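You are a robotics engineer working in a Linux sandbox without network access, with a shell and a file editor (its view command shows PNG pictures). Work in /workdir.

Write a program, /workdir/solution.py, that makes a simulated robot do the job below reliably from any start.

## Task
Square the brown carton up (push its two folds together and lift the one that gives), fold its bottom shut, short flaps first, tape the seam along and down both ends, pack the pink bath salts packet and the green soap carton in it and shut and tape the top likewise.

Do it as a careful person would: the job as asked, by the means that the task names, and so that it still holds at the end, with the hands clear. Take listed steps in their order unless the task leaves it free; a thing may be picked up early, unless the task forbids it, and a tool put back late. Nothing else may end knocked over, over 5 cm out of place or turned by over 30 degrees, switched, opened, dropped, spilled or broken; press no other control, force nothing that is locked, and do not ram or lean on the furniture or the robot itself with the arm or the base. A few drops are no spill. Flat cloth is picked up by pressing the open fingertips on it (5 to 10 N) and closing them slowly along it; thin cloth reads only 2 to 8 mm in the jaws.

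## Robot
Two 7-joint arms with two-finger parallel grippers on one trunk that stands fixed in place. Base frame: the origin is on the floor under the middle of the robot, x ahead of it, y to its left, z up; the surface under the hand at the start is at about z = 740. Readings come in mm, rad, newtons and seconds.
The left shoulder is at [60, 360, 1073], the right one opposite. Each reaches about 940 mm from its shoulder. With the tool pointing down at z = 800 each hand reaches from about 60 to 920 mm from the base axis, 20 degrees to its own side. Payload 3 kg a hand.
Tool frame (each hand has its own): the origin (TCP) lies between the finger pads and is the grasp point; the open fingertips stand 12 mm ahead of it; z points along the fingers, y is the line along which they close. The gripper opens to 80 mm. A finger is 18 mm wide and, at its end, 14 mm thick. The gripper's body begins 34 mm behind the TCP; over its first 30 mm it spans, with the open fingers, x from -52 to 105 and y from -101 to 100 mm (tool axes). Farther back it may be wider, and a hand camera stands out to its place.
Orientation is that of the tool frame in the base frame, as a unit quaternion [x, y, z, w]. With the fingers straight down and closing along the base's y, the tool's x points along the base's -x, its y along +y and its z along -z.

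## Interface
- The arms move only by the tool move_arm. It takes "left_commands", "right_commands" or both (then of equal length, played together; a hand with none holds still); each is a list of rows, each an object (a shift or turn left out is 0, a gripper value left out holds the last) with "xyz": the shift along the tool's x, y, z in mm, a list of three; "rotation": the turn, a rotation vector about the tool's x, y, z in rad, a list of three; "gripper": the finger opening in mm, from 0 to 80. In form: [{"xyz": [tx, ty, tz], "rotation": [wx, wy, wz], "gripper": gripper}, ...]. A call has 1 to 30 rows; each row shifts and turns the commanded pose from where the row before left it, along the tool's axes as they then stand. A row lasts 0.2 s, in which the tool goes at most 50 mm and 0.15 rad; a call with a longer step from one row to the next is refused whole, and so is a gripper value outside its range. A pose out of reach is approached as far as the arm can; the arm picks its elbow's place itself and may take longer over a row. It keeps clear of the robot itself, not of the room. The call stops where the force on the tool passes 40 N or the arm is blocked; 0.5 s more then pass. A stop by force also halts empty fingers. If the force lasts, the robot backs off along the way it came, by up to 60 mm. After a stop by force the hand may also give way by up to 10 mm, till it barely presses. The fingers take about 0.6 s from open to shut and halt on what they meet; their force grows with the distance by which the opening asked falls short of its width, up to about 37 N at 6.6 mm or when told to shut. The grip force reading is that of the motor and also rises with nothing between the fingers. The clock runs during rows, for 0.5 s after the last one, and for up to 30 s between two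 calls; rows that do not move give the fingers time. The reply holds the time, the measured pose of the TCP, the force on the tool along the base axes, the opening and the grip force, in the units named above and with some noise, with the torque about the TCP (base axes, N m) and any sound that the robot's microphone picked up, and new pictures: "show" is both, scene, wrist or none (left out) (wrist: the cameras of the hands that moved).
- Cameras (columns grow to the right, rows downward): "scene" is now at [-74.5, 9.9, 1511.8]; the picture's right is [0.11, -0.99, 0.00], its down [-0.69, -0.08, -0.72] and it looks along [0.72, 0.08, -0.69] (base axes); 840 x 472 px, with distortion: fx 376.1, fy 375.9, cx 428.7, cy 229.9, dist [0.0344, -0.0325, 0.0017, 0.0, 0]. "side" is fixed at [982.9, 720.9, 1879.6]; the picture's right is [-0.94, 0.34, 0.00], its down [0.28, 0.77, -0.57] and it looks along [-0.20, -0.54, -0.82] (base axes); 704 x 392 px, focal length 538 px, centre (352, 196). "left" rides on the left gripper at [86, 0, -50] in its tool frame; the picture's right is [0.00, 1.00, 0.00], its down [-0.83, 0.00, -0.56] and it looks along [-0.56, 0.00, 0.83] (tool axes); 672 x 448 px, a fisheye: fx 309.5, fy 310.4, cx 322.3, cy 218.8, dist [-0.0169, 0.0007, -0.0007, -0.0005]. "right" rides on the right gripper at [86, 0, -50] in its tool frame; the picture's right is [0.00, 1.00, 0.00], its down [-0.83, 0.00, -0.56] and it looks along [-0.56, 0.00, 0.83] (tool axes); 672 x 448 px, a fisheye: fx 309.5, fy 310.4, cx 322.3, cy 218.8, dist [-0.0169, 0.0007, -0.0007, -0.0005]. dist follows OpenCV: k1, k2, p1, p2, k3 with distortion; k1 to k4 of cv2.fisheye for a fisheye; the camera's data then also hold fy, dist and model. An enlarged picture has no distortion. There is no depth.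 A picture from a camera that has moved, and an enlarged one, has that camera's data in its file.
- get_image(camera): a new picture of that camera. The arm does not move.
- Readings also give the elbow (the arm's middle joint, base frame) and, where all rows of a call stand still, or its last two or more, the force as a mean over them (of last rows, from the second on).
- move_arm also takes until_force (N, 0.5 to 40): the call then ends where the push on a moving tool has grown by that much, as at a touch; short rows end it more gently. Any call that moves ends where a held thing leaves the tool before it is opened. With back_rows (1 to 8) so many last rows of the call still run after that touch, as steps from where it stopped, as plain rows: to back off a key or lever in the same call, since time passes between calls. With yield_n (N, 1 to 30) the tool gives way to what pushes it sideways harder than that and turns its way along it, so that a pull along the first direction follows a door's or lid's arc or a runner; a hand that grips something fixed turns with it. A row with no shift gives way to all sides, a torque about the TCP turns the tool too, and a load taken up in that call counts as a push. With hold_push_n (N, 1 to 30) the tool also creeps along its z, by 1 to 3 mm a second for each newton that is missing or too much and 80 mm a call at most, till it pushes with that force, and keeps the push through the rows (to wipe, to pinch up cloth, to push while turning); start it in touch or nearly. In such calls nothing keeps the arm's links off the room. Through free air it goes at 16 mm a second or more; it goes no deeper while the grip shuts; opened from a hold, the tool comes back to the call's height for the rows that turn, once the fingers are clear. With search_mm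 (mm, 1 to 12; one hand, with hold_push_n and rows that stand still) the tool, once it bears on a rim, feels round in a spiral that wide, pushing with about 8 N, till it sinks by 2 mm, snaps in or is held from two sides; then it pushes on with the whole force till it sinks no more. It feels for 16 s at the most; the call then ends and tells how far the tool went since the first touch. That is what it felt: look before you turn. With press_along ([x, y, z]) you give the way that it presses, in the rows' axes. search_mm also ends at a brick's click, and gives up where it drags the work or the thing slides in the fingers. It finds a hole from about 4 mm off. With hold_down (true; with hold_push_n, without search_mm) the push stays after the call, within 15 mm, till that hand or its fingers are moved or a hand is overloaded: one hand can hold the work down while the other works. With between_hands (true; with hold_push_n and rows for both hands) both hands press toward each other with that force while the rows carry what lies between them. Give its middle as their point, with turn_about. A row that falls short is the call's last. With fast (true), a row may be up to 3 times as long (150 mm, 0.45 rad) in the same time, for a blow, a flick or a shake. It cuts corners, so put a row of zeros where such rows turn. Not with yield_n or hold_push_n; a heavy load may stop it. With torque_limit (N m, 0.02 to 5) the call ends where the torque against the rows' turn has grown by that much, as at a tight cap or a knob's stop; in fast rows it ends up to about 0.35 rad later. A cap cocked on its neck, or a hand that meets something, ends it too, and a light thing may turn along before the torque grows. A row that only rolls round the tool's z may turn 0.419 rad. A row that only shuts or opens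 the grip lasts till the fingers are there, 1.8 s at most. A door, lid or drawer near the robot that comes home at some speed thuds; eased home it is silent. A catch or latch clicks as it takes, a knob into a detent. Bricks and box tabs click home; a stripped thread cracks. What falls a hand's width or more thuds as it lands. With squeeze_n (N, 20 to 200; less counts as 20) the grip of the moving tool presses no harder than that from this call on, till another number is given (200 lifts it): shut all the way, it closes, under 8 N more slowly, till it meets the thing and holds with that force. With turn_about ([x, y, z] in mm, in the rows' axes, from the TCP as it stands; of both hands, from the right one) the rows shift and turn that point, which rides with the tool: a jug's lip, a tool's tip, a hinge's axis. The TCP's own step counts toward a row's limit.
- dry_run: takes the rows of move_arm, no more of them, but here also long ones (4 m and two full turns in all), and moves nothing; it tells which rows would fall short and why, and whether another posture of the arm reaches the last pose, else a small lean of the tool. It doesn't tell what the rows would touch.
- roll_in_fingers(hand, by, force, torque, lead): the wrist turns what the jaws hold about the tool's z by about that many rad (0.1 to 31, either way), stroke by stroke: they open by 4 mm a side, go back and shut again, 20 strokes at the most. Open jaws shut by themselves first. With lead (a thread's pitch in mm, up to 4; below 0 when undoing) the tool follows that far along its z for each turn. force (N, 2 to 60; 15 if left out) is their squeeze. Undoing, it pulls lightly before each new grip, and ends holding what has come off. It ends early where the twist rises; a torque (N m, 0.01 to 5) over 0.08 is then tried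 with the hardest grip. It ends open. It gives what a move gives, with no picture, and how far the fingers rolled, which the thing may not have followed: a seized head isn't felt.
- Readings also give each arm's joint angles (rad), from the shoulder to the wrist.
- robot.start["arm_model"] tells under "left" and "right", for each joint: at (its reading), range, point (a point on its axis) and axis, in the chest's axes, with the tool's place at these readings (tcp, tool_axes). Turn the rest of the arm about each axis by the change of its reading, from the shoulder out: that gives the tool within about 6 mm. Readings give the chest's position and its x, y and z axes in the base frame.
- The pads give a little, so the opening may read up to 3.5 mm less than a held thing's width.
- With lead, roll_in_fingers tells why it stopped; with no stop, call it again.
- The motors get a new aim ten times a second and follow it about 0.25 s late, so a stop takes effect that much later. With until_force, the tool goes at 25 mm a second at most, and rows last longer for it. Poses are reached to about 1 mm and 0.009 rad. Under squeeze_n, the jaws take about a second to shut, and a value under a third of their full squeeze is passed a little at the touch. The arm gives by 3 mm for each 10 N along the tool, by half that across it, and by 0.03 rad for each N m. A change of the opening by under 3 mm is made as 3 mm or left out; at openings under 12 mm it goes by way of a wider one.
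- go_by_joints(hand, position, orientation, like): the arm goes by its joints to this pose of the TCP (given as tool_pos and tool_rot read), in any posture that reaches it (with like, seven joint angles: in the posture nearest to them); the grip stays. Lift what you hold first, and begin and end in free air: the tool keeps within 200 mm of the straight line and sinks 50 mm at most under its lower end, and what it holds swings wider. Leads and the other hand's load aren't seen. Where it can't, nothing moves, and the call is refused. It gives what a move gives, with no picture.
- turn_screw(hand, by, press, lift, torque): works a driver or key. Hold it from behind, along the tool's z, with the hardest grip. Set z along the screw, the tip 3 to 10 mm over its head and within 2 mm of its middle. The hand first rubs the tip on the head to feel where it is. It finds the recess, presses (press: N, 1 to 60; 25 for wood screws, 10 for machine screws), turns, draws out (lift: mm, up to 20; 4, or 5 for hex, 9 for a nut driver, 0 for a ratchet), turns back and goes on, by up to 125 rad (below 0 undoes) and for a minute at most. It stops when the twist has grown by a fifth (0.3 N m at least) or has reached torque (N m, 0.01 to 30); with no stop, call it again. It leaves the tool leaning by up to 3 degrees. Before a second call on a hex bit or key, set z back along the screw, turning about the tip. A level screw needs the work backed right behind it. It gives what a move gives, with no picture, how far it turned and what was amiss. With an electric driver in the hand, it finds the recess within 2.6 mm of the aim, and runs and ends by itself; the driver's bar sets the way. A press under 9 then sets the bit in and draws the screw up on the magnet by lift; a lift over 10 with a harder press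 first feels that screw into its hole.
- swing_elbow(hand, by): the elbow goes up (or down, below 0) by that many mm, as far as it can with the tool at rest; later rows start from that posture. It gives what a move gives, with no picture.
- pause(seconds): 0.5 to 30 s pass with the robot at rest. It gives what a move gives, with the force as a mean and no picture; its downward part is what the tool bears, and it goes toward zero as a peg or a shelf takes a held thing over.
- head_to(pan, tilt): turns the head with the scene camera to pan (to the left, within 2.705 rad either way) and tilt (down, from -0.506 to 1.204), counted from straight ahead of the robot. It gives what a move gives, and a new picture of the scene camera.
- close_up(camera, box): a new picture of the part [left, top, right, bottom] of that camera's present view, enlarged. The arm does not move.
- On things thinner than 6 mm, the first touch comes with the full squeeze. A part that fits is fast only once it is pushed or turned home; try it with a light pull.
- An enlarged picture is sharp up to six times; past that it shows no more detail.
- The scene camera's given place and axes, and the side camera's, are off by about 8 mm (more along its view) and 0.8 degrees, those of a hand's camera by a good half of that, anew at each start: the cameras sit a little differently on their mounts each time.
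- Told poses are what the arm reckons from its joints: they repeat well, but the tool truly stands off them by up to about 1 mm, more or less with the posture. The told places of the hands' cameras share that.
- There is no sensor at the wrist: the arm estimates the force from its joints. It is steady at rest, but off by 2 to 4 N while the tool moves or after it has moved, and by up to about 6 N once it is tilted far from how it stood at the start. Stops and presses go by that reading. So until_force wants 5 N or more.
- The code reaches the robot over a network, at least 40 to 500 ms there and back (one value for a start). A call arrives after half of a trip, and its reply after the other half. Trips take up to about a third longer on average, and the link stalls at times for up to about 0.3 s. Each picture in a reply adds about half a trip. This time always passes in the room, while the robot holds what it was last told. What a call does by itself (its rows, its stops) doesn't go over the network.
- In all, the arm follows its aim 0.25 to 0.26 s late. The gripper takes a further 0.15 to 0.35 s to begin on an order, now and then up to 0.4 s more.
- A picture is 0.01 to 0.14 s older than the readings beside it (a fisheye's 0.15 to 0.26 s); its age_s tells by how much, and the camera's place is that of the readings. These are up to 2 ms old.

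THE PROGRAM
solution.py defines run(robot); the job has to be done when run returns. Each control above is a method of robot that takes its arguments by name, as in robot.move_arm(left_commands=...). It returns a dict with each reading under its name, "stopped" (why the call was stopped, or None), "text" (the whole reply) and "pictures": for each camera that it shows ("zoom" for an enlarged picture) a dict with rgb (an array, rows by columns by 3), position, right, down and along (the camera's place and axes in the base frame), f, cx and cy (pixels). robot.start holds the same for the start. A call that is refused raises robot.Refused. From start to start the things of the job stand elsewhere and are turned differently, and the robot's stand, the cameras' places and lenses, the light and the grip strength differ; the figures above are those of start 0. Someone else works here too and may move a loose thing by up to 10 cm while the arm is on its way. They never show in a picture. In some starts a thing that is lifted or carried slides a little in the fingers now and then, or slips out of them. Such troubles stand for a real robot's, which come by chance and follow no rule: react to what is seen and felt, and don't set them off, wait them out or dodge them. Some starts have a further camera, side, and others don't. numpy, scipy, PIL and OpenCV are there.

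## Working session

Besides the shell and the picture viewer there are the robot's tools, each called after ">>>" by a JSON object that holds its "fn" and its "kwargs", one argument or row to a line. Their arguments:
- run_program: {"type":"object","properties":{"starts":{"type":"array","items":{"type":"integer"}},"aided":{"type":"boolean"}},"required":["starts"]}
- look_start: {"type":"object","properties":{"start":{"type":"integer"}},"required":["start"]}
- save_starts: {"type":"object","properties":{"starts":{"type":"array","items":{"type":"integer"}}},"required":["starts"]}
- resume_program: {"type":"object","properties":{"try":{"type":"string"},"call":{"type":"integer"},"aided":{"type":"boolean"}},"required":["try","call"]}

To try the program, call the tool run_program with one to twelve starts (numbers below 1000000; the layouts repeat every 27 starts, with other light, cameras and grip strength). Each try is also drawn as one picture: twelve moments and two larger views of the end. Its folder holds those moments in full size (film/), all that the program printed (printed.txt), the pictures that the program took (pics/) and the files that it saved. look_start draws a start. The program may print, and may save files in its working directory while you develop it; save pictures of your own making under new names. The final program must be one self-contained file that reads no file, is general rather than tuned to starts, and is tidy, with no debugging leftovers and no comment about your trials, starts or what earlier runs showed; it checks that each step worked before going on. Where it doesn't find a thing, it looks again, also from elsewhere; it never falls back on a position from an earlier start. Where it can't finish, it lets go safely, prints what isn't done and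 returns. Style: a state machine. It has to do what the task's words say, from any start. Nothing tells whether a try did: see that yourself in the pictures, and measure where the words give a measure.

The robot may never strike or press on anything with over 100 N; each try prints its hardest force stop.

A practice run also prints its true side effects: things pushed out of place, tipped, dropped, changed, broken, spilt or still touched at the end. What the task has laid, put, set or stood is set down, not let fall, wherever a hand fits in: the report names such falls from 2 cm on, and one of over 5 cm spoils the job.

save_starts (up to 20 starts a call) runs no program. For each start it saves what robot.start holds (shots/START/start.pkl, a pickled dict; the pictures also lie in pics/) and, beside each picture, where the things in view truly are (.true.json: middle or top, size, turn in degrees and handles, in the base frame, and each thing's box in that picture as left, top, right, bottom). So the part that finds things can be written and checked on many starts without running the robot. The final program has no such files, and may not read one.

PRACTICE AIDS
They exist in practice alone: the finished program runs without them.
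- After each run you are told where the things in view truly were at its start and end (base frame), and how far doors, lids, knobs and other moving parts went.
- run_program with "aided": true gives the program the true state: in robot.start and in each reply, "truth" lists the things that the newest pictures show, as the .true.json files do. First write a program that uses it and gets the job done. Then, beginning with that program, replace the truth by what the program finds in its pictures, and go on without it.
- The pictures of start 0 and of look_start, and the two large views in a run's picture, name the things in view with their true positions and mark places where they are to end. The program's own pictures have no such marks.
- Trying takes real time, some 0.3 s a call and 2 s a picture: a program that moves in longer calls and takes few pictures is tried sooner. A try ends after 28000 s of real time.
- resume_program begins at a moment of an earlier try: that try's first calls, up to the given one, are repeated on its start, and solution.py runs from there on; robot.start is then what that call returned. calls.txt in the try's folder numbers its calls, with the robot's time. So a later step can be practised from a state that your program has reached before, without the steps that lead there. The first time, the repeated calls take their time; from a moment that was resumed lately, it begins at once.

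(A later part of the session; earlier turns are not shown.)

```bash
cd /workdir; ls; ls dev; wc -l dev/p*.py
```

```text
__pycache__
dev
pics
runs
shots
solution.py
start0
build.py
dbg.py
e1.py
e10.py
e11.py
e12.py
e13.py
e14.py
e15.py
e16.py
e17.py
e18.py
e19.py
e2.py
e20.py
e21.py
e3.py
e4.py
e5.py
e6.py
e7.py
e8.py
e9.py
ed.py
g1.py
kin.py
lay.py
lib.py
mk.sh
mont.py
off.py
p1_base.py
p2_things.py
p3_sight.py
p3a_fit.py
p4_job.py
sim.py
sq.py
summ.py
t1.py
t2.py
t3.py
truth_sight.py
vt.py
x1.py
x2.py
x3.py
x4.py
x5.py
  298 dev/p1_base.py
  158 dev/p2_things.py
  241 dev/p3_sight.py
  178 dev/p3a_fit.py
  673 dev/p4_job.py
 1548 total
```

```bash
cd /workdir/dev; cat p4_job.py
```

```text
# ---------------------------------------------------------------- the job

class Job:
    """A state machine: each state does one step, checks it and names the next state."""

    PACKING_TILT = 10       # keeps the hand's camera over the carton's wall
    SHORTEST_LEG = 30       # of the tape, down an end

    def __init__(self, robot):
        self.arms = Arms(robot)
        self.sight = Sight(self.arms)
        self.room = self.carton = self.gun = self.gun_home = None
        self.flat_spot = self.across_spot = self.ahead_spot = self.gun_spot = self.border = None
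        self.packets = {}                           # those not yet packed, by name
        self.packed = {}
        self.sealed = set()                         # the lies of the carton in which its upper seam was taped
        self.carried = None                         # name of the packet in the left hand
        self.packet_hold = self.gun_hold = None     # poses of held things in the tool's frame
        self.failed = None                          # the state that last ran into trouble

    def run(self, state='survey'):
        visits = Counter()
        while state and visits[state] < 8:
            visits[state] += 1
            try:
                state = getattr(self, state)()
            except Trouble as trouble:
                print(f'{state}: {trouble}')
                if state != 'recover':
                    self.failed = state
                state = 'recover'
        if state:
            self.give_up()
        else:
            print('The carton is packed, and taped at the bottom and the top.')

    def look(self, **expected):
        """Finds the carton anew, which should be as it was but for the changes given."""
        self.carton = self.sight.find('carton', replace(self.carton, **expected))
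        return self.carton

    def check(self, lies, **expected):
        if self.look(**expected).lie not in lies:
            raise Trouble('the carton does not lie as it should')
        return self.carton

    def find_packet(self, name):
        self.packets[name] = self.sight.find(name, self.packets[name])
        return self.packets[name]

    # ---- getting ready

    def survey(self):
        self.arms.park()
        self.room = self.sight.survey()
        seen, near, far = self.sight.seen, self.room.near, self.room.far
        self.carton, self.gun, self.gun_home = seen['carton'], seen['gun'], seen['gun']
        self.packets = {name: seen[name] for name in PACKETS}
        spots = [replace(self.gun, x=self.gun.x - nearer) for nearer in range(0, 200, 20)]
        self.gun_spot = next((spot for spot in spots if self.within_reach('right', shifted(self.on_handle(spot), X * 10))), spots[-1])
        y = max(np.vstack(self.gun.parts())[:, 1].max() + 310, -200)
        self.flat_spot = Thing(max(near + 130, min(self.carton.x, 690, far - 150)), y, ACROSS)
        x = max(near + 100, min(620, far - 160))
        self.across_spot = Thing(x, min(max(y + 75, -125 + 1.3 * (x - 620)), -60), ACROSS)
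        x = max(near + 135, min(680, far - 190))
        self.ahead_spot = Thing(x, np.clip(max(y + 75, -130 - 1.2 * (x - 640)), -130, -70), AHEAD)
        self.border = max(self.flat_spot.y + 350, self.across_spot.y + 230)     # the hands need the table to its right
        return 'clear_space'

    def clear_space(self):
        """Sets packets that are in the hands' way, or hard to reach, aside."""
        for name in sorted(self.packets, key=lambda n: self.packets[n].x):
            if self.find_packet(name).parts()[0][:, 1].min() < self.border - 5 or not self.packing_grasp(name):
                if grasp := self.any_grasp(name):
                    self.pick(name, grasp)
                    self.put_aside()
                    return 'clear_space'
        return 'place_flat'

    def grasp(self, name, camera, tilt, lean=0, offset=0):
        """The left hand's pose on a packet, its opening and its lean, if that is in reach and clear."""
        packet = self.packets[name]
        opening = min(80, packet.size[1] + 18)
        axes = frame(-Z, packet.along * camera) @ rot(Y, tilt) @ rot(X, lean)
        lowest = TABLE + 4 + (opening / 2 + 14) * sin(abs(lean)) + 9 * sin(tilt)
        tip = lowest if lean else max(lowest, TABLE + packet.size[2] - 16 - 0.25 * max(0, tilt - 10))
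        pose = packet.at(offset, z=tip - axes[2, 2] * FINGERTIP), axes
        fingers = block((-9, 9), np.outer((-1, 1), opening / 2 + vec(0, 14)).ravel(), (0, FINGERTIP))
        body = block((-25, 25), range(-100, 101, 20), (-34, -100))
        points = np.vstack(placed([fingers, body, block((50, 80, 113), (-13, 13), (-47, -85))], pose))
        if any(other.distance(points) < 3 for n, other in (*self.packets.items(), ('carton', self.carton.bulk())) if n != name):
            return None
        return (pose, opening, lean) if self.within_reach('left', pose) else None

    def packing_grasp(self, name):
        packet = self.packets[name]
        cameras = sorted((1, -1), key=lambda camera: camera * packet.along[0])
        return next(filter(None, (self.grasp(name, camera, self.PACKING_TILT) for camera in cameras)), None)

    def any_grasp(self, name):
        ways = [(camera, tilt, lean, offset) for camera in (1, -1) for tilt in (0, 10, 25, 40)
                for lean in (0, 9, -9, 17, -17, 24, -24) for offset in (0, 18, -18)
                if 79 * sin(abs(lean)) < self.packets[name].size[2] - 7]
        ways.sort(key=lambda w: w[1] + 3 * abs(w[2]) + abs(w[3]) + 5 * w[0] * self.packets[name].along[0])
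        return next(filter(None, (self.grasp(name, *way) for way in ways)), None)

    def pick(self, name, grasp):
        """Takes a packet up in the left hand."""
        arms, packet, (pose, opening, lean) = self.arms, self.packets[name], grasp
        over = backed(pose, 80)
        arms.swing(FROM_ABOVE, left=((over[0] - X * 30) * (1, 1, 0) + Z * (TABLE + 230), pose[1]), opening=opening)
        arms.go(left=[over, backed(pose, 50)])
        arms.go(left=pose, step=12, until_force=14)
        width = arms.grip('left', 0, squeeze=20)
        if not -8 < width - packet.size[1] < 4 + 35 * sin(abs(lean)):
            raise Trouble(f'the fingers did not close on the {name} packet')
        self.carried, self.packet_hold = name, within(pose, packet.pose)
        arms.go(left=backed(pose, 20), step=10, loaded=True)

    def carrying(self, spot, bottom, flip):
        """The hand's pose that has the carried packet level over a spot, its underside at this height."""
        middle = spot.at(z=bottom + self.packets[self.carried].size[2] / 2)
        return touching(middle, rot(Z, spot.yaw + flip) @ self.packet_hold[1].T, self.packet_hold[0])

    def put_aside(self):
        """Sets the carried packet down on a free place to the left, from which it is easy to take."""
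        arms, name, packet = self.arms, self.carried, self.packets[self.carried]
        others = [p for n, p in self.packets.items() if n != name]
        spots = [replace(packet, x=x, y=y, yaw=0) for x in np.arange(self.room.near + 75, 790, 145)
                 for y in np.arange(self.border + 40, max(self.room.left - 50, self.border + 41), 20)]
        spot = min(spots, key=lambda s: s.apart(packet) + s.y
                   + 100 * sum(max(0, 35 - o.distance(s.parts()[0]), 120 - o.apart(s)) for o in others))
        place, axes = arms.pose('left')
        flip = max((0, 180), key=lambda f: min(0.4, arms.margin('left', self.carrying(spot, TABLE, f)))
                   + 0.01 * self.carrying(spot, TABLE, f)[1][:, 0] @ axes[:, 0])
        arms.go(left=(place + vec(-15, 8, 45), axes), step=20)
        arms.swing(FROM_ABOVE, left=self.carrying(spot, max(TABLE + 60, place[2]), flip), step=30)
        arms.go(left=self.carrying(spot, TABLE + 15, flip), step=25, rest=1)
        arms.lower('left', self.carrying(spot, TABLE + 1, flip), 18)
        arms.grip('left', min(80, packet.size[1] + 18))
        self.packets[name], self.carried = spot, None
        arms.raise_hands(110, 'left')
        arms.park('left')

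    def place_flat(self):
        """Slides the flat carton, under the right hand's fingertips, to where both hands have room."""
        arms, spot, flat = self.arms, self.flat_spot, self.check(('flat',))
        if flat.is_at(spot, 15, 6):
            return 'square'

        def on(sheet, z):
            return sheet.at(35, z=z + FINGERTIP), frame(-Z, -sheet.across)

        arms.swing(FROM_ABOVE, right=on(flat, TABLE + 120), opening=80)
        arms.go(right=on(flat, TABLE + 25))
        arms.go(right=on(flat, TABLE + 7), step=6, rest=1)
        arms.go(right=on(spot, TABLE + 7), step=15, turn=0.07, rest=1, loaded=True)
        arms.raise_hands(120, 'right')
        arms.park('right')
        self.carton = flat.moved(spot)
        return 'place_flat'

    # ---- squaring

    def square(self):
        """Pushes the two folds together and lifts the right one, then bends the tube past square."""
        arms, tube = self.arms, self.carton
        along, across = tube.along, tube.across
        opened = 2 if tube.lie == 'flat' else max(2, tube.corner)
        fold = tube.at(-(LENGTH + WIDTH * cos(opened)) / 2)
        left_part, right_part = vec(-9, 0, 9), vec(-9, 0, 4)

        def opening_up(angle, lift, push):
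            tilt = min(bearing(vec(LENGTH + WIDTH * cos(angle), WIDTH * sin(angle))) + lift, 27)
            lean = rot(across, -tilt)
            height = 0.5 + 3 * cos(tilt) + 15 * sin(tilt)
            wall = 0 if angle < 15 else np.clip(((height - 4) * cos(angle) - 4) / sin(angle), -4, 2)
            other = fold + Z * 4 + rot(across, -lift) @ (along * (LENGTH + WIDTH * cos(angle)) + Z * WIDTH * sin(angle))
            return {'left': touching(fold + along * (wall + push / 2) + Z * height, lean @ frame(-Z, -along), left_part),
                    'right': touching(other + lean @ along * (3 * sin(angle) - push / 2),
                                      lean @ frame(-Z, along), right_part)}

        def bending(angle):
            left, right = opening_up(90, 1, 0).values()
            rise = along * (LENGTH * (1 - cos(angle)) + 4) + Z * LENGTH * sin(angle)
            return {'left': touching(left[0] + left[1] @ left_part + rise, rot(across, -min(angle, 20)) @ left[1], left_part),
                    'right': touching(right[0] + right[1] @ right_part, rot(across, 0.7 * angle) @ right[1], right_part)}

        def beside(gap, height=0):
            return {hand: shifted(pose, Z * height) for hand, pose in opening_up(opened, 0.1, -2 * gap).items()}

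        gap = 11 + opened / 2
        arms.swing(FROM_ABOVE, **beside(gap, 160), opening=50)
        arms.go(**beside(gap, 15))
        arms.go(**beside(gap), step=3, rest=1)
        arms.go(**beside(-5), step=4, rest=2)
        if opened < 15:     # nearly flat, it gives only to a firm push
            lift = max(0, (12 - opened) * 0.4)
            arms.go(**opening_up(opened, lift, 10), step=8, turn=0.04, rest=2, loaded=True)
            arms.go(**opening_up(opened, lift, 29), step=1.5, rest=2, loaded=True)
        stages = [stage for stage in ((15, 0.5, 24), (25, 1, 10), (40, 1, 2), (60, 1, 0)) if stage[0] > opened] + [(80, 1, 0)]
        arms.follow([opening_up(*stage) for stage in stages], step=8, turn=0.04, rest=1, loaded=True)
        arms.follow([bending(a) for a in (5, 15, 25, 35, 44)], step=10, turn=0.05, rest=20, loaded=True)
        arms.follow([bending(a) for a in (30, 15, 5, 1)], step=10, turn=0.05, rest=1, loaded=True)
        left, right = arms.pose('left'), arms.pose('right')
        arms.go(left=[shifted(left, -along * 35 + Z * 15), shifted(left, -along * 90 + Z * 230)],
                right=[shifted(right, along * 45 + Z * 20), shifted(right, along * 90 + Z * 130)], step=25)
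        arms.park()
        middle = fold + along * (LENGTH / 2 + 15)
        if abs(self.check(('lying',), x=middle[0], y=middle[1], lie='lying', corner=90).corner - 90) > 12:
            raise Trouble('the carton did not stay square')
        return 'stand_up'

    def stand_up(self):
        """Takes the tube by its end walls and stands it on its top flaps."""
        arms, tube, spot = self.arms, self.carton, self.across_spot
        toward_bottom, over_middle = 12, 45

        def holding(point, yaw, roll, gap):
            along = heading(yaw)
            return {h: touching(point - inward * (END + gap), rot(-along, roll) @ frame(inward, Z), vec(0, 0, FINGERTIP))
                    for h, inward in (('left', along), ('right', -along))}

        start = tube.at(0, -toward_bottom, TABLE + SIDE + over_middle)
        goal = spot.at(0, over_middle, TABLE + FLAP + HEIGHT / 2 + toward_bottom + 2)
        arms.swing(FROM_SIDE, **holding(start + Z * 170, tube.yaw, -20, 80), opening=30)
        arms.go(**holding(start, tube.yaw, -20, 30))
        arms.go(**holding(start, tube.yaw, -20, -4), step=6, rest=2)
        arms.follow([holding(start + (goal - start) * f + Z * 60, tube.yaw + wrap(spot.yaw - tube.yaw) * f, -20 + 90 * f, -4)
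                     for f in (0, 0.25, 0.5, 0.75, 1)], step=20, loaded=True)
        arms.go(**holding(goal, spot.yaw, 70, -3), step=10, rest=1, loaded=True)
        arms.go(**holding(goal, spot.yaw, 70, 30), step=8, loaded=True)
        arms.go(**holding(goal + Z * 200, spot.yaw, 0, 90))
        arms.park()
        self.carton = Carton(spot.x, spot.y, spot.yaw, 'down')
        return 'fold_short'

    # ---- flaps

    def bring(self, spot):
        """Has the standing carton at a spot. Returns it as it is seen there."""
        lie = self.carton.lie
        for _ in range(3):
            if self.check((lie,)).is_at(spot, 35, 10):
                return self.carton
            self.steer(spot)
        raise Trouble('the carton does not go to its place')

    def steer(self, spot):
        """Slides and turns the carton to a spot by a long flap, pinched in the right hand."""
        arms, box = self.arms, self.carton
        tilt = rot(-box.along, box.long[0])
        point = box.at(0, -(WIDTH + BOARD) / 2, box.crease) + tilt @ Z * (FLAP - 13)

        def along_the_way(share, axes):
            turn = rot(Z, wrap(spot.yaw - box.yaw) * share)
            return box.at() + (spot.at() - box.at()) * share + turn @ (point - box.at()), turn @ axes

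        axes = max((tilt @ frame(-Z, box.along * side) for side in (-1, 1)),
                   key=lambda axes: min(arms.margin('right', along_the_way(share, axes)) for share in (0, 0.5, 1)))
        pose = point, axes
        arms.swing(FROM_ABOVE, right=shifted(backed(pose, 50), Z * 60), opening=45)
        arms.go(right=[backed(pose, 50), pose], step=15)
        if not 1 < arms.grip('right', 0, squeeze=20) < 8:
            raise Trouble('the fingers did not close on the flap')
        arms.go(right=[along_the_way(f, axes) for f in np.linspace(0, 1, 9)[1:]], step=12, turn=0.08, rest=1, loaded=True)
        arms.grip('right', 45)
        pose = backed(arms.pose('right'), 50)
        arms.go(right=[pose, shifted(pose, Z * 60)])
< truncated lines 272-390 >
..."
        self.gun = self.sight.find('gun', self.gun)
        pose = self.on_handle(self.gun)
        if not self.within_reach('right', pose):
            self.slide_gun(self.gun_spot)
            return 'take_gun'
        self.grip_handle(pose)
        self.gun_hold = within(pose, self.gun.pose)
        self.arms.go(right=shifted(pose, Z * 50), step=8, loaded=True)
        return 'tape_far_end'

    def gun_and_hand(self):
        return placed(self.gun.shape, self.gun_hold) + hand_parts(22)

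    def wielding(self, run, height, dip, aside=0):
        """The hand's pose that has the roller this far from the carton's middle toward the robot
        and over its lid, the gun's nose dipped."""
        box, (origin, axes) = self.carton, self.gun_hold
        nose, up = box.along * cos(dip) - Z * sin(dip), box.along * sin(dip) + Z * cos(dip)
        return touching(box.at(-run, aside, box.lid + height),
                        np.column_stack([nose, up, np.cross(nose, up)]) @ axes.T, origin + axes @ GUN_ROLLER)

    def beside_carton(self, run):
        return self.wielding(run, TABLE + 60 - self.carton.lid, 70, -210)

    def holding_shut(self, height):
        """The left hand's pose with a fingertip on each long flap, at this height over the lid."""
        box = self.carton
        return touching(box.at(-25, 0, box.lid + height), pitched(box.along, 76, camera_up=False), vec(6, 0, FINGERTIP))

    def holding_down(self, height):
        """The left hand's pose on the lid's far half, out of the right arm's way."""
        box = self.carton
        return touching(box.at(45, 12, box.lid + height), pitched(heading(box.yaw - 75), 50), vec(-7, 0, 11))

    def roller_place(self):
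        """Where the roller is: toward the robot from the carton's middle, aside, and over the lid."""
        box, roller = self.carton, placed(placed([GUN_ROLLER], self.gun_hold), self.arms.pose('right'))[0]
        return (roller - box.at(z=box.lid)) @ rot(Z, box.yaw) * (-1, 1, 1)

    def tape_far_end(self):
        """Holds the long flaps shut, and runs the roller up the far end and on to the lid."""
        arms, gun, wall, grasped = self.arms, self.wielding, END + ROLLER_RADIUS, self.gun_hold
        arms.swing(FROM_SIDE, self.gun_and_hand(), right=self.beside_carton(-50), step=30, turn=0.11, rest=2)
        origin, axes = self.gun_hold = self.sight.in_hand('right', 'gun', self.gun, grasped, (5, 4, 4))
        slide, tilt = within(grasped, self.gun_hold)
        if np.linalg.norm(slide) > 14 or Rotation.from_matrix(tilt).magnitude() > np.radians(6):
            raise Trouble('the gun has slid in the fingers')
        self.check((self.carton.lie,))
        arms.swing(FROM_ABOVE, left=self.holding_shut(130), opening=56)
        arms.go(left=self.holding_shut(55))
        arms.go(left=self.holding_shut(-7), step=8, rest=1)
        arms.go(right=[gun(-wall - 22, -62, 90, -125), gun(-wall - 20, -62, 90)], step=25, rest=1)
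        arms.go(right=gun(12 - wall, -62, 90), step=5, rest=2)
        arms.go(right=[gun(12 - wall, 0, 90), gun(10 - wall, 21, 90), gun(-96, 21, 90)], step=5, loaded=True)
        for height in (11, 8, 5, 2):
            arms.go(right=gun(-96, height, 90), step=4, rest=1, loaded=True)
            if self.roller_place()[2] > height + 1.5:      # the lid bears the roller, and so tells where it is
                self.gun_hold = origin + axes[:, 0] * (self.roller_place()[2] - ROLLER_RADIUS), axes
                return 'tape_seam'
        raise Trouble('the roller does not meet the lid')

    def tape_seam(self):
        """Runs the roller along the seam; the left hand gives way and takes hold again behind it."""
        arms, gun, box = self.arms, self.wielding, self.carton
        arms.go(right=[gun(-96, 9, 90), gun(-65, 9, 90)], step=5, rest=1, loaded=True)
        arms.go(left=[shifted(self.holding_shut(65), -box.along * 35),
                      shifted(self.holding_shut(120), box.across * 200 - box.along * 40)])
        arms.go(right=gun(-20, 9, 90), step=10, rest=1, loaded=True)
        self.carton = self.sight.glimpse(replace(box, long=(90, 90), short=(90, 90)),
                                         placed(self.gun_and_hand(), arms.pose('right')))
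        arms.go(right=[gun(40, 7.5, 45), gun(85, 5, 5)], step=10, turn=0.1, rest=1, loaded=True)
        arms.swing(FROM_ABOVE, left=self.holding_down(55), opening=40)
        arms.go(left=self.holding_down(15))
        arms.go(left=self.holding_down(-8), step=5, rest=1)
        return 'tape_near_end'

    def tape_near_end(self):
        """Runs the roller down the near end. That nudges the carton, and so tells where its wall is."""
        arms, gun, wall = self.arms, self.wielding, END + ROLLER_RADIUS
        arms.go(right=[gun(wall + 6, 5, 5), gun(wall + 6, -9, 5)], step=6, loaded=True)
        arms.go(right=[gun(wall - 5, -9, 5), gun(wall - 7, -40, 8), gun(wall - 9, -66, 15)], step=4, rest=1, loaded=True)
        self.carton = self.carton.moved(Thing(*self.carton.at(wall - self.roller_place()[0])[:2], self.carton.yaw))
        return 'cut_tape'

    def cut_tape(self):
        """Tips the gun up until its blade meets the wall."""
        arms, gun, wall = self.arms, self.wielding, END + ROLLER_RADIUS
        cutting = END + BLADE @ vec(cos(56), sin(56))
        arms.go(right=[gun(wall + 5, -66, 18), gun(wall + 5, -57, 40), gun(cutting + 8, -57, 56)], step=12, turn=0.1, loaded=True)
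        arms.go(right=gun(cutting - 5, -57, 56), step=3, rest=2, loaded=True)
        arms.go(right=gun(cutting + 20, -52, 56), step=12, loaded=True)
        arms.go(right=[gun(cutting + 20, -30, 75, -60), gun(cutting + 15, -30, 80, -130), self.beside_carton(0)], step=30)
        arms.go(left=[self.holding_down(40), shifted(self.holding_down(110), (self.carton.across - self.carton.along) * 100)])
        return 'return_gun'

    def return_gun(self):
        arms, (place, axes), (origin, held) = self.arms, self.gun_spot.pose, self.gun_hold
        lying = touching(place, axes @ held.T, origin)
        arms.swing(FROM_ABOVE, self.gun_and_hand(), right=shifted(lying, Z * 55), step=30, turn=0.11)
        arms.go(right=shifted(lying, Z * 25), step=25, rest=1)
        arms.lower('right', lying, 20)
        self.gun = self.gun_spot
        self.release_handle()
        arms.park()
        return 'check_tape'

    def check_tape(self):
        """Measures the tape along the seam and down both ends."""
        box = self.check((self.carton.lie,))
        self.gun = self.sight.find('gun', self.gun)
        if box.lie not in self.sealed and min(box.long) > 70:
            near, seam, far = self.sight.tape(box)
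            print(f'tape: {seam:.0f} mm along the seam, {near:.0f} and {far:.0f} mm down the ends')
            if seam > LENGTH - 10 and min(near, far) >= self.SHORTEST_LEG:
                self.sealed.add(box.lie)
        if box.lie not in self.sealed:
            return 'take_gun'
        return 'turn_over' if box.lie == 'down' else 'tidy_up'

    def tidy_up(self):
        """Sees that the gun lies where it was found."""
        self.gun = self.sight.find('gun', self.gun)
        if self.gun_is_home():
            return None
        self.slide_gun(self.gun_home)
        return 'tidy_up'

    def gun_is_home(self):
        return self.gun_hold is None and self.gun.is_at(self.gun_home, 25, 12) and not self.gun.plate_up

    # ---- packing

    def turn_over(self):
        """Takes the carton by its long walls and turns it the right way up."""
        arms, box = self.arms, self.carton
        spot = Thing(max(self.room.near + 130, self.across_spot.x), self.ahead_spot.y, box.yaw)
        below_middle = 20

        def holding(where, z, roll, pitch, gap):
            edge = -6 if roll < -90 else 6      # the tip's edge that it rocks on when pitched
            point = where.at(z=z) + rot(where.across, roll) @ Z * edge
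            return {h: touching(point - inward * (SIDE + gap),
                                rot(np.cross(Z, inward), pitch) @ rot(where.across, roll) @ frame(inward, Z),
                                vec(edge, 0, FINGERTIP))
                    for h, inward in (('left', -where.across), ('right', where.across))}

        start = box.crease - HEIGHT / 2 - below_middle
        goal = replace(box, lie='up').crease - HEIGHT / 2 + below_middle + 1
        high = TABLE + 185
        arms.swing(FROM_SIDE, **holding(box, start + 200, -135, 0, 80), opening=70)
        arms.follow([holding(box, start + 120, -180, 0, 50), holding(box, start, -180, 13, 25)])
        arms.go(**holding(box, start, -180, 13, -4.5), step=6, rest=2)
        arms.follow([holding(box, start + 25, -180, 13, -4.5), holding(box, high, -180, 0, -4.5)], step=15, loaded=True)
        arms.follow([holding(Thing(box.x + (spot.x - box.x) * f, box.y + (spot.y - box.y) * f, box.yaw), high, -180 + 180 * f, 0, -4.5)
                     for f in np.linspace(0, 1, 7)[1:]], step=20, loaded=True)
        arms.follow([holding(spot, goal + 40, 0, 13, -4.5), holding(spot, goal, 0, 13, -4)], step=12, rest=1, loaded=True)
        arms.go(**holding(spot, goal, 0, 13, 25), step=8, loaded=True)
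        arms.go(**holding(spot, goal + 220, 0, 30, 90))
        arms.park()
        self.carton = Carton(spot.x, spot.y, spot.yaw, 'up')
        return 'open_long'

    def open_long(self):
        """Spreads the long flaps, to let the hand in."""
        box = self.bring(self.ahead_spot if self.carton.apart(self.ahead_spot) > 90 else replace(self.carton, yaw=AHEAD))
        self.spread(-box.across, WIDTH / 2, FLAP, 55)
        if max(self.look(long=(-27, -27)).long) > -15:
            raise Trouble('a long flap did not stay spread')
        return 'open_short'

    def open_short(self):
        box = self.bring(self.across_spot)
        self.spread(box.along, LENGTH / 2, FLAP - BOARD, 28)
        if max(self.look(short=(-10, -10)).short) > 5:
            raise Trouble('a short flap did not stay spread')
        return 'pack'

    def pack(self):
        """Lays the pink packet on the bottom and the green one on it."""
        if not self.packets:
            return 'fold_short'
        arms, name = self.arms, next(iter(self.packets))
        self.bring(self.across_spot)
        packet = self.find_packet(name)
        grasp = self.packing_grasp(name)
        if not grasp:
            self.make_room(name)
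            return 'pack'
        self.pick(name, grasp)
        hold = self.sight.in_hand('left', name, packet, self.packet_hold, (8, 1.5, 2))
        if np.linalg.norm(hold[0] - self.packet_hold[0]) > 8:
            raise Trouble(f'the {name} packet is not held by its middle')
        box = self.check(('up',))
        spot = Thing(*box.at(0, 13)[:2], box.yaw + 90)
        flip = min((0, 180), key=lambda f: self.carrying(spot, TABLE, f)[1][:, 0] @ box.across)
        bottom = TABLE + BOARD + sum(packed.size[2] for packed in self.packed.values()) + (2 if self.packed else 7)
        above = box.crease + FLAP + 15
        arms.raise_hands(above - TABLE - 20, 'left')
        arms.swing(FROM_ABOVE, left=self.carrying(spot, above, flip), step=30, rest=1)
        arms.go(left=self.carrying(spot, bottom + 100, flip), step=20)
        arms.lower('left', self.carrying(spot, bottom, flip), 12)
        arms.grip('left', packet.size[1] + 14)
        arms.go(left=self.carrying(spot, above, flip), step=20)
        self.carried = None
        arms.park('left')
        if not self.note_packed(name):
            raise Trouble(f'the {name} packet is not seen in the carton')
        return 'pack'

    def make_room(self, name):
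        """Moves a packet that cannot be packed from where it lies, and if need be the carton first."""
        if not self.any_grasp(name):
            self.bring(replace(self.across_spot, y=self.across_spot.y - 100))
        if not (grasp := self.any_grasp(name)):
            raise Trouble(f'there is no way to take the {name} packet')
        self.pick(name, grasp)
        self.put_aside()

    def note_packed(self, name):
        if self.carton.lie == 'up' and self.sight.lies_inside(name, self.carton):
            self.packed[name] = self.packets.pop(name)
        return name in self.packed

    # ---- trouble

    def recover(self):
        """Lets go, and takes the job up again from what is then seen."""
        self.let_go()
        if self.failed == 'survey':
            return 'survey'
        box = self.look()
        if box.lie == 'flat':
            return 'clear_space'
        if box.lie == 'lying':
            return 'stand_up' if abs(box.corner - 90) <= 12 else 'square'
        if self.failed == 'pack':
            self.note_packed(next(iter(self.packets)))
        return {'stand_up': 'fold_short', 'fold_long': 'fold_short' if max(box.long) < 30 else 'fold_long',
                **dict.fromkeys(('take_gun', 'tape_far_end', 'tape_seam', 'tape_near_end', 'cut_tape', 'return_gun'), 'check_tape'),
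                'turn_over': 'turn_over' if box.lie == 'down' else 'open_long'}.get(self.failed, self.failed)

    def let_go(self):
        """Puts down what the hands still hold, and takes them out of the way."""
        arms = self.arms
        if not arms.held['left']:
            self.carried = None
        if not arms.held['right']:
            self.gun_hold = None
        if self.carried:
            arms.raise_hands(max(0, TABLE + 220 - arms.pose('left')[0][2]), 'left')
            self.put_aside()
        self.draw_back('left')
        if self.gun_hold:
            self.free_gun()
            self.return_gun()
        self.draw_back('right')

    def draw_back(self, hand):
        arms = self.arms
        if not arms.is_parked(hand):
            arms.grip(hand, min(80, arms.opening(hand) + 20))
            place, axes = pose = backed(arms.pose(hand), 40)
            arms.go(**{hand: [pose, (vec(*place[:2], max(place[2], 1060)), axes)]}, step=25)
        arms.park(hand)

    def free_gun(self):
        """Takes the gun off the carton's ends, and up."""
        pose, (run, aside, height) = self.arms.pose('right'), self.roller_place()
        if abs(aside) < SIDE + 30 and abs(run) > END - 10:
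            pose = shifted(pose, -self.carton.along * np.sign(run) * 20)
        self.arms.go(right=[pose, shifted(pose, Z * max(0, 70 - height))], step=20)

    def give_up(self):
        try:
            self.let_go()
        except Trouble as trouble:
            print(f'letting go: {trouble}')
        steps = {'squaring the carton': self.carton and self.carton.lie in ('down', 'up'),
                 'shutting and taping the bottom': 'down' in self.sealed,
                 **{f'packing the {name} packet': name in self.packed for name in PACKETS},
                 'shutting and taping the top': 'up' in self.sealed,
                 'putting the tape gun back': self.gun is None or self.gun_is_home()}
        print('Not done: ' + ', '.join(step for step, done in steps.items() if not done) + '.')
```

```bash
cd /workdir/dev; sed -n 268,395p p4_job.py
```

```text
        arms.go(right=[along_the_way(f, axes) for f in np.linspace(0, 1, 9)[1:]], step=12, turn=0.08, rest=1, loaded=True)
        arms.grip('right', 45)
        pose = backed(arms.pose('right'), 50)
        arms.go(right=[pose, shifted(pose, Z * 60)])
        arms.park('right')
        self.carton = box.moved(spot)

    def fold_short(self):
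        """Bends both short flaps far into the carton, so that they stay about level."""
        arms, box = self.arms, self.bring(self.across_spot)

        def at(inside, height):
            poses = {}
            for hand, inward in (('left', box.along), ('right', -box.along)):
                axes = frame(inward * cos(78) - Z * sin(78), -box.across)
                point = box.at(0, -12, box.crease + height) + inward * (inside - LENGTH / 2)
                poses[hand] = touching(point, axes, vec(0, 40 * np.sign(axes[:, 1] @ inward), FINGERTIP))
            return poses

        outside = -35 + FLAP * sin(min(*box.short, 0))
        arms.swing(FROM_ABOVE, **at(outside, 130), opening=80)
        arms.go(**at(outside, 46))
        arms.follow([at(*p) for p in ((10, 42), (22, 25), (28, 8), (28, -5), (27, -20), (22, -28), (16, -33), (9, -35))],
                    step=7, rest=14)
        arms.follow([at(*p) for p in ((27, -20), (29, 0), (29, 40))], step=12, loaded=True)
        arms.go(**at(10, 140))
        arms.park()
        if min(self.look(short=(85, 85)).short) < 65:
            raise Trouble('a short flap did not stay folded')
        return 'fold_long'

    def fold_long(self):
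        """Folds both long flaps down on the short ones. They spring about halfway back."""
        arms, box = self.arms, self.bring(self.ahead_spot)
        tips = np.array([(-9, 0, 9), (-6, 0, 12), (6, 0, 12)], float)

        def at(angle, gap=0):
            poses = {}
            for hand, inward in (('left', -box.across), ('right', box.across)):
                axes = pitched(inward, 30)
                outward, up = Z * sin(angle) - inward * cos(angle), inward * sin(angle) + Z * cos(angle)
                height = tips @ axes.T @ outward
                weight = np.exp((height.min() - height) / 1.5)
                contact = weight @ tips @ axes.T / weight.sum()
                crease = box.at(z=box.crease + 1) - inward * WIDTH / 2
                poses[hand] = crease + up * (45 - contact @ up) + outward * (BOARD + gap - height.min()), axes
            return poses

        start = min(*box.long, 30)
        arms.swing(FROM_SIDE, **{h: shifted(p, Z * 110) for h, p in at(start, 50).items()}, opening=40)
        arms.go(**at(start, 25))
        arms.follow([at(a) for a in np.linspace(start, 55, 5)], step=5, until_force=20)     # a raised short flap would jam them
        arms.follow([at(a) for a in (67, 79, 91)], step=8, rest=3, loaded=True)
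        arms.follow([at(70), at(50), at(30), at(30, 40)], step=15, loaded=True)
        arms.raise_hands(110, *HANDS)
        arms.park()
        if min(self.look(long=(47, 47)).long) < 30:
            raise Trouble('a long flap did not stay folded')
        return 'take_gun'

    def spread(self, toward, reach, flap, angle):
        """Bends two opposite flaps outward, with a hand inside each."""
        arms, box = self.arms, self.carton

        def at(bent, height=0):
            poses = {}
            for hand, inward in (('left', toward), ('right', -toward)):
                point = box.at(z=box.crease + height) - inward * reach + (Z * cos(bent) - inward * sin(bent)) * (flap - 23)
                poses[hand] = touching(point, pitched(inward, 68, camera_up=False), vec(8, 0, 10))
            return poses

        arms.swing(FROM_ABOVE, **at(0, 130), opening=0)
        arms.follow([at(-22, 50), at(-22)], step=20)
        arms.follow([at(a) for a in (0, angle / 3, 2 * angle / 3, angle)], step=8, rest=1)
        arms.follow([at(angle / 2), at(0), at(0, 130)], step=20, loaded=True)
        arms.park()

    # ---- taping

    @staticmethod
    def on_handle(gun, camera=-1, tilt=0, back=0):
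        """The right hand's pose on a gun's handle; as for taping, unless told otherwise.

        Its camera is toward the nose (1) or the tail (-1); it may lean to the tail, and hold farther back.
        """
        place, axes = gun.pose
        return place + axes @ (GUN_GRASP - X * back), frame(gun.along * sin(tilt) - Z * cos(tilt), gun.along * camera)

    def within_reach(self, hand, pose):
        outward = heading(bearing(pose[0] - self.arms.model[hand].points[0]))
        return all(self.arms.margin(hand, probe) > 0.15 for probe in (shifted(pose, outward * 15), pose, backed(pose, 80)))

    def grip_handle(self, pose):
        arms = self.arms
        arms.swing(FROM_ABOVE, right=shifted(backed(pose, 80), Z * 100 - X * 30), opening=55)
        arms.go(right=[backed(pose, 80), backed(pose, 50)])
        arms.go(right=pose, step=15, rest=1, until_force=14)
        if not 19 < arms.grip('right', 0) < 25:
            raise Trouble('the fingers did not close on the handle')

    def release_handle(self):
        arms = self.arms
        arms.grip('right', 55)
        self.gun_hold, pose = None, backed(arms.pose('right'), 80)
        arms.go(right=[pose, shifted(pose, Z * 70 - X * 30)])

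    def slide_gun(self, goal):
        """Slides the gun over the table by its handle."""
        gun = self.gun
        stops = [replace(gun, x=gun.x + (goal.x - gun.x) * f, y=gun.y + (goal.y - gun.y) * f,
                         yaw=gun.yaw + wrap(goal.yaw - gun.yaw) * f) for f in np.linspace(0, 1, 7)]
        ways = [(camera, tilt, back) for tilt, back in ((0, 0), (12, 20), (12, 85), (22, 85)) for camera in (-1, 1)]
        way = next((way for way in ways if all(self.within_reach('right', self.on_handle(stop, *way)) for stop in stops[::2])), None)
        if not way:
            raise Trouble('there is no way to take the gun')
        self.grip_handle(self.on_handle(gun, *way))
        self.arms.go(right=[shifted(self.on_handle(stop, *way), Z * 2) for stop in stops], step=15, turn=0.08, rest=1, loaded=True)
        self.gun = stops[-1]
        self.release_handle()
        self.arms.park('right')

    def take_gun(self):
        """Takes the gun by its handle. If it lies awkwardly, it is first slid to a handy place."""
        self.gun = self.sight.find('gun', self.gun)
        pose = self.on_handle(self.gun)
        if not self.within_reach('right', pose):
            self.slide_gun(self.gun_spot)
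            return 'take_gun'
```

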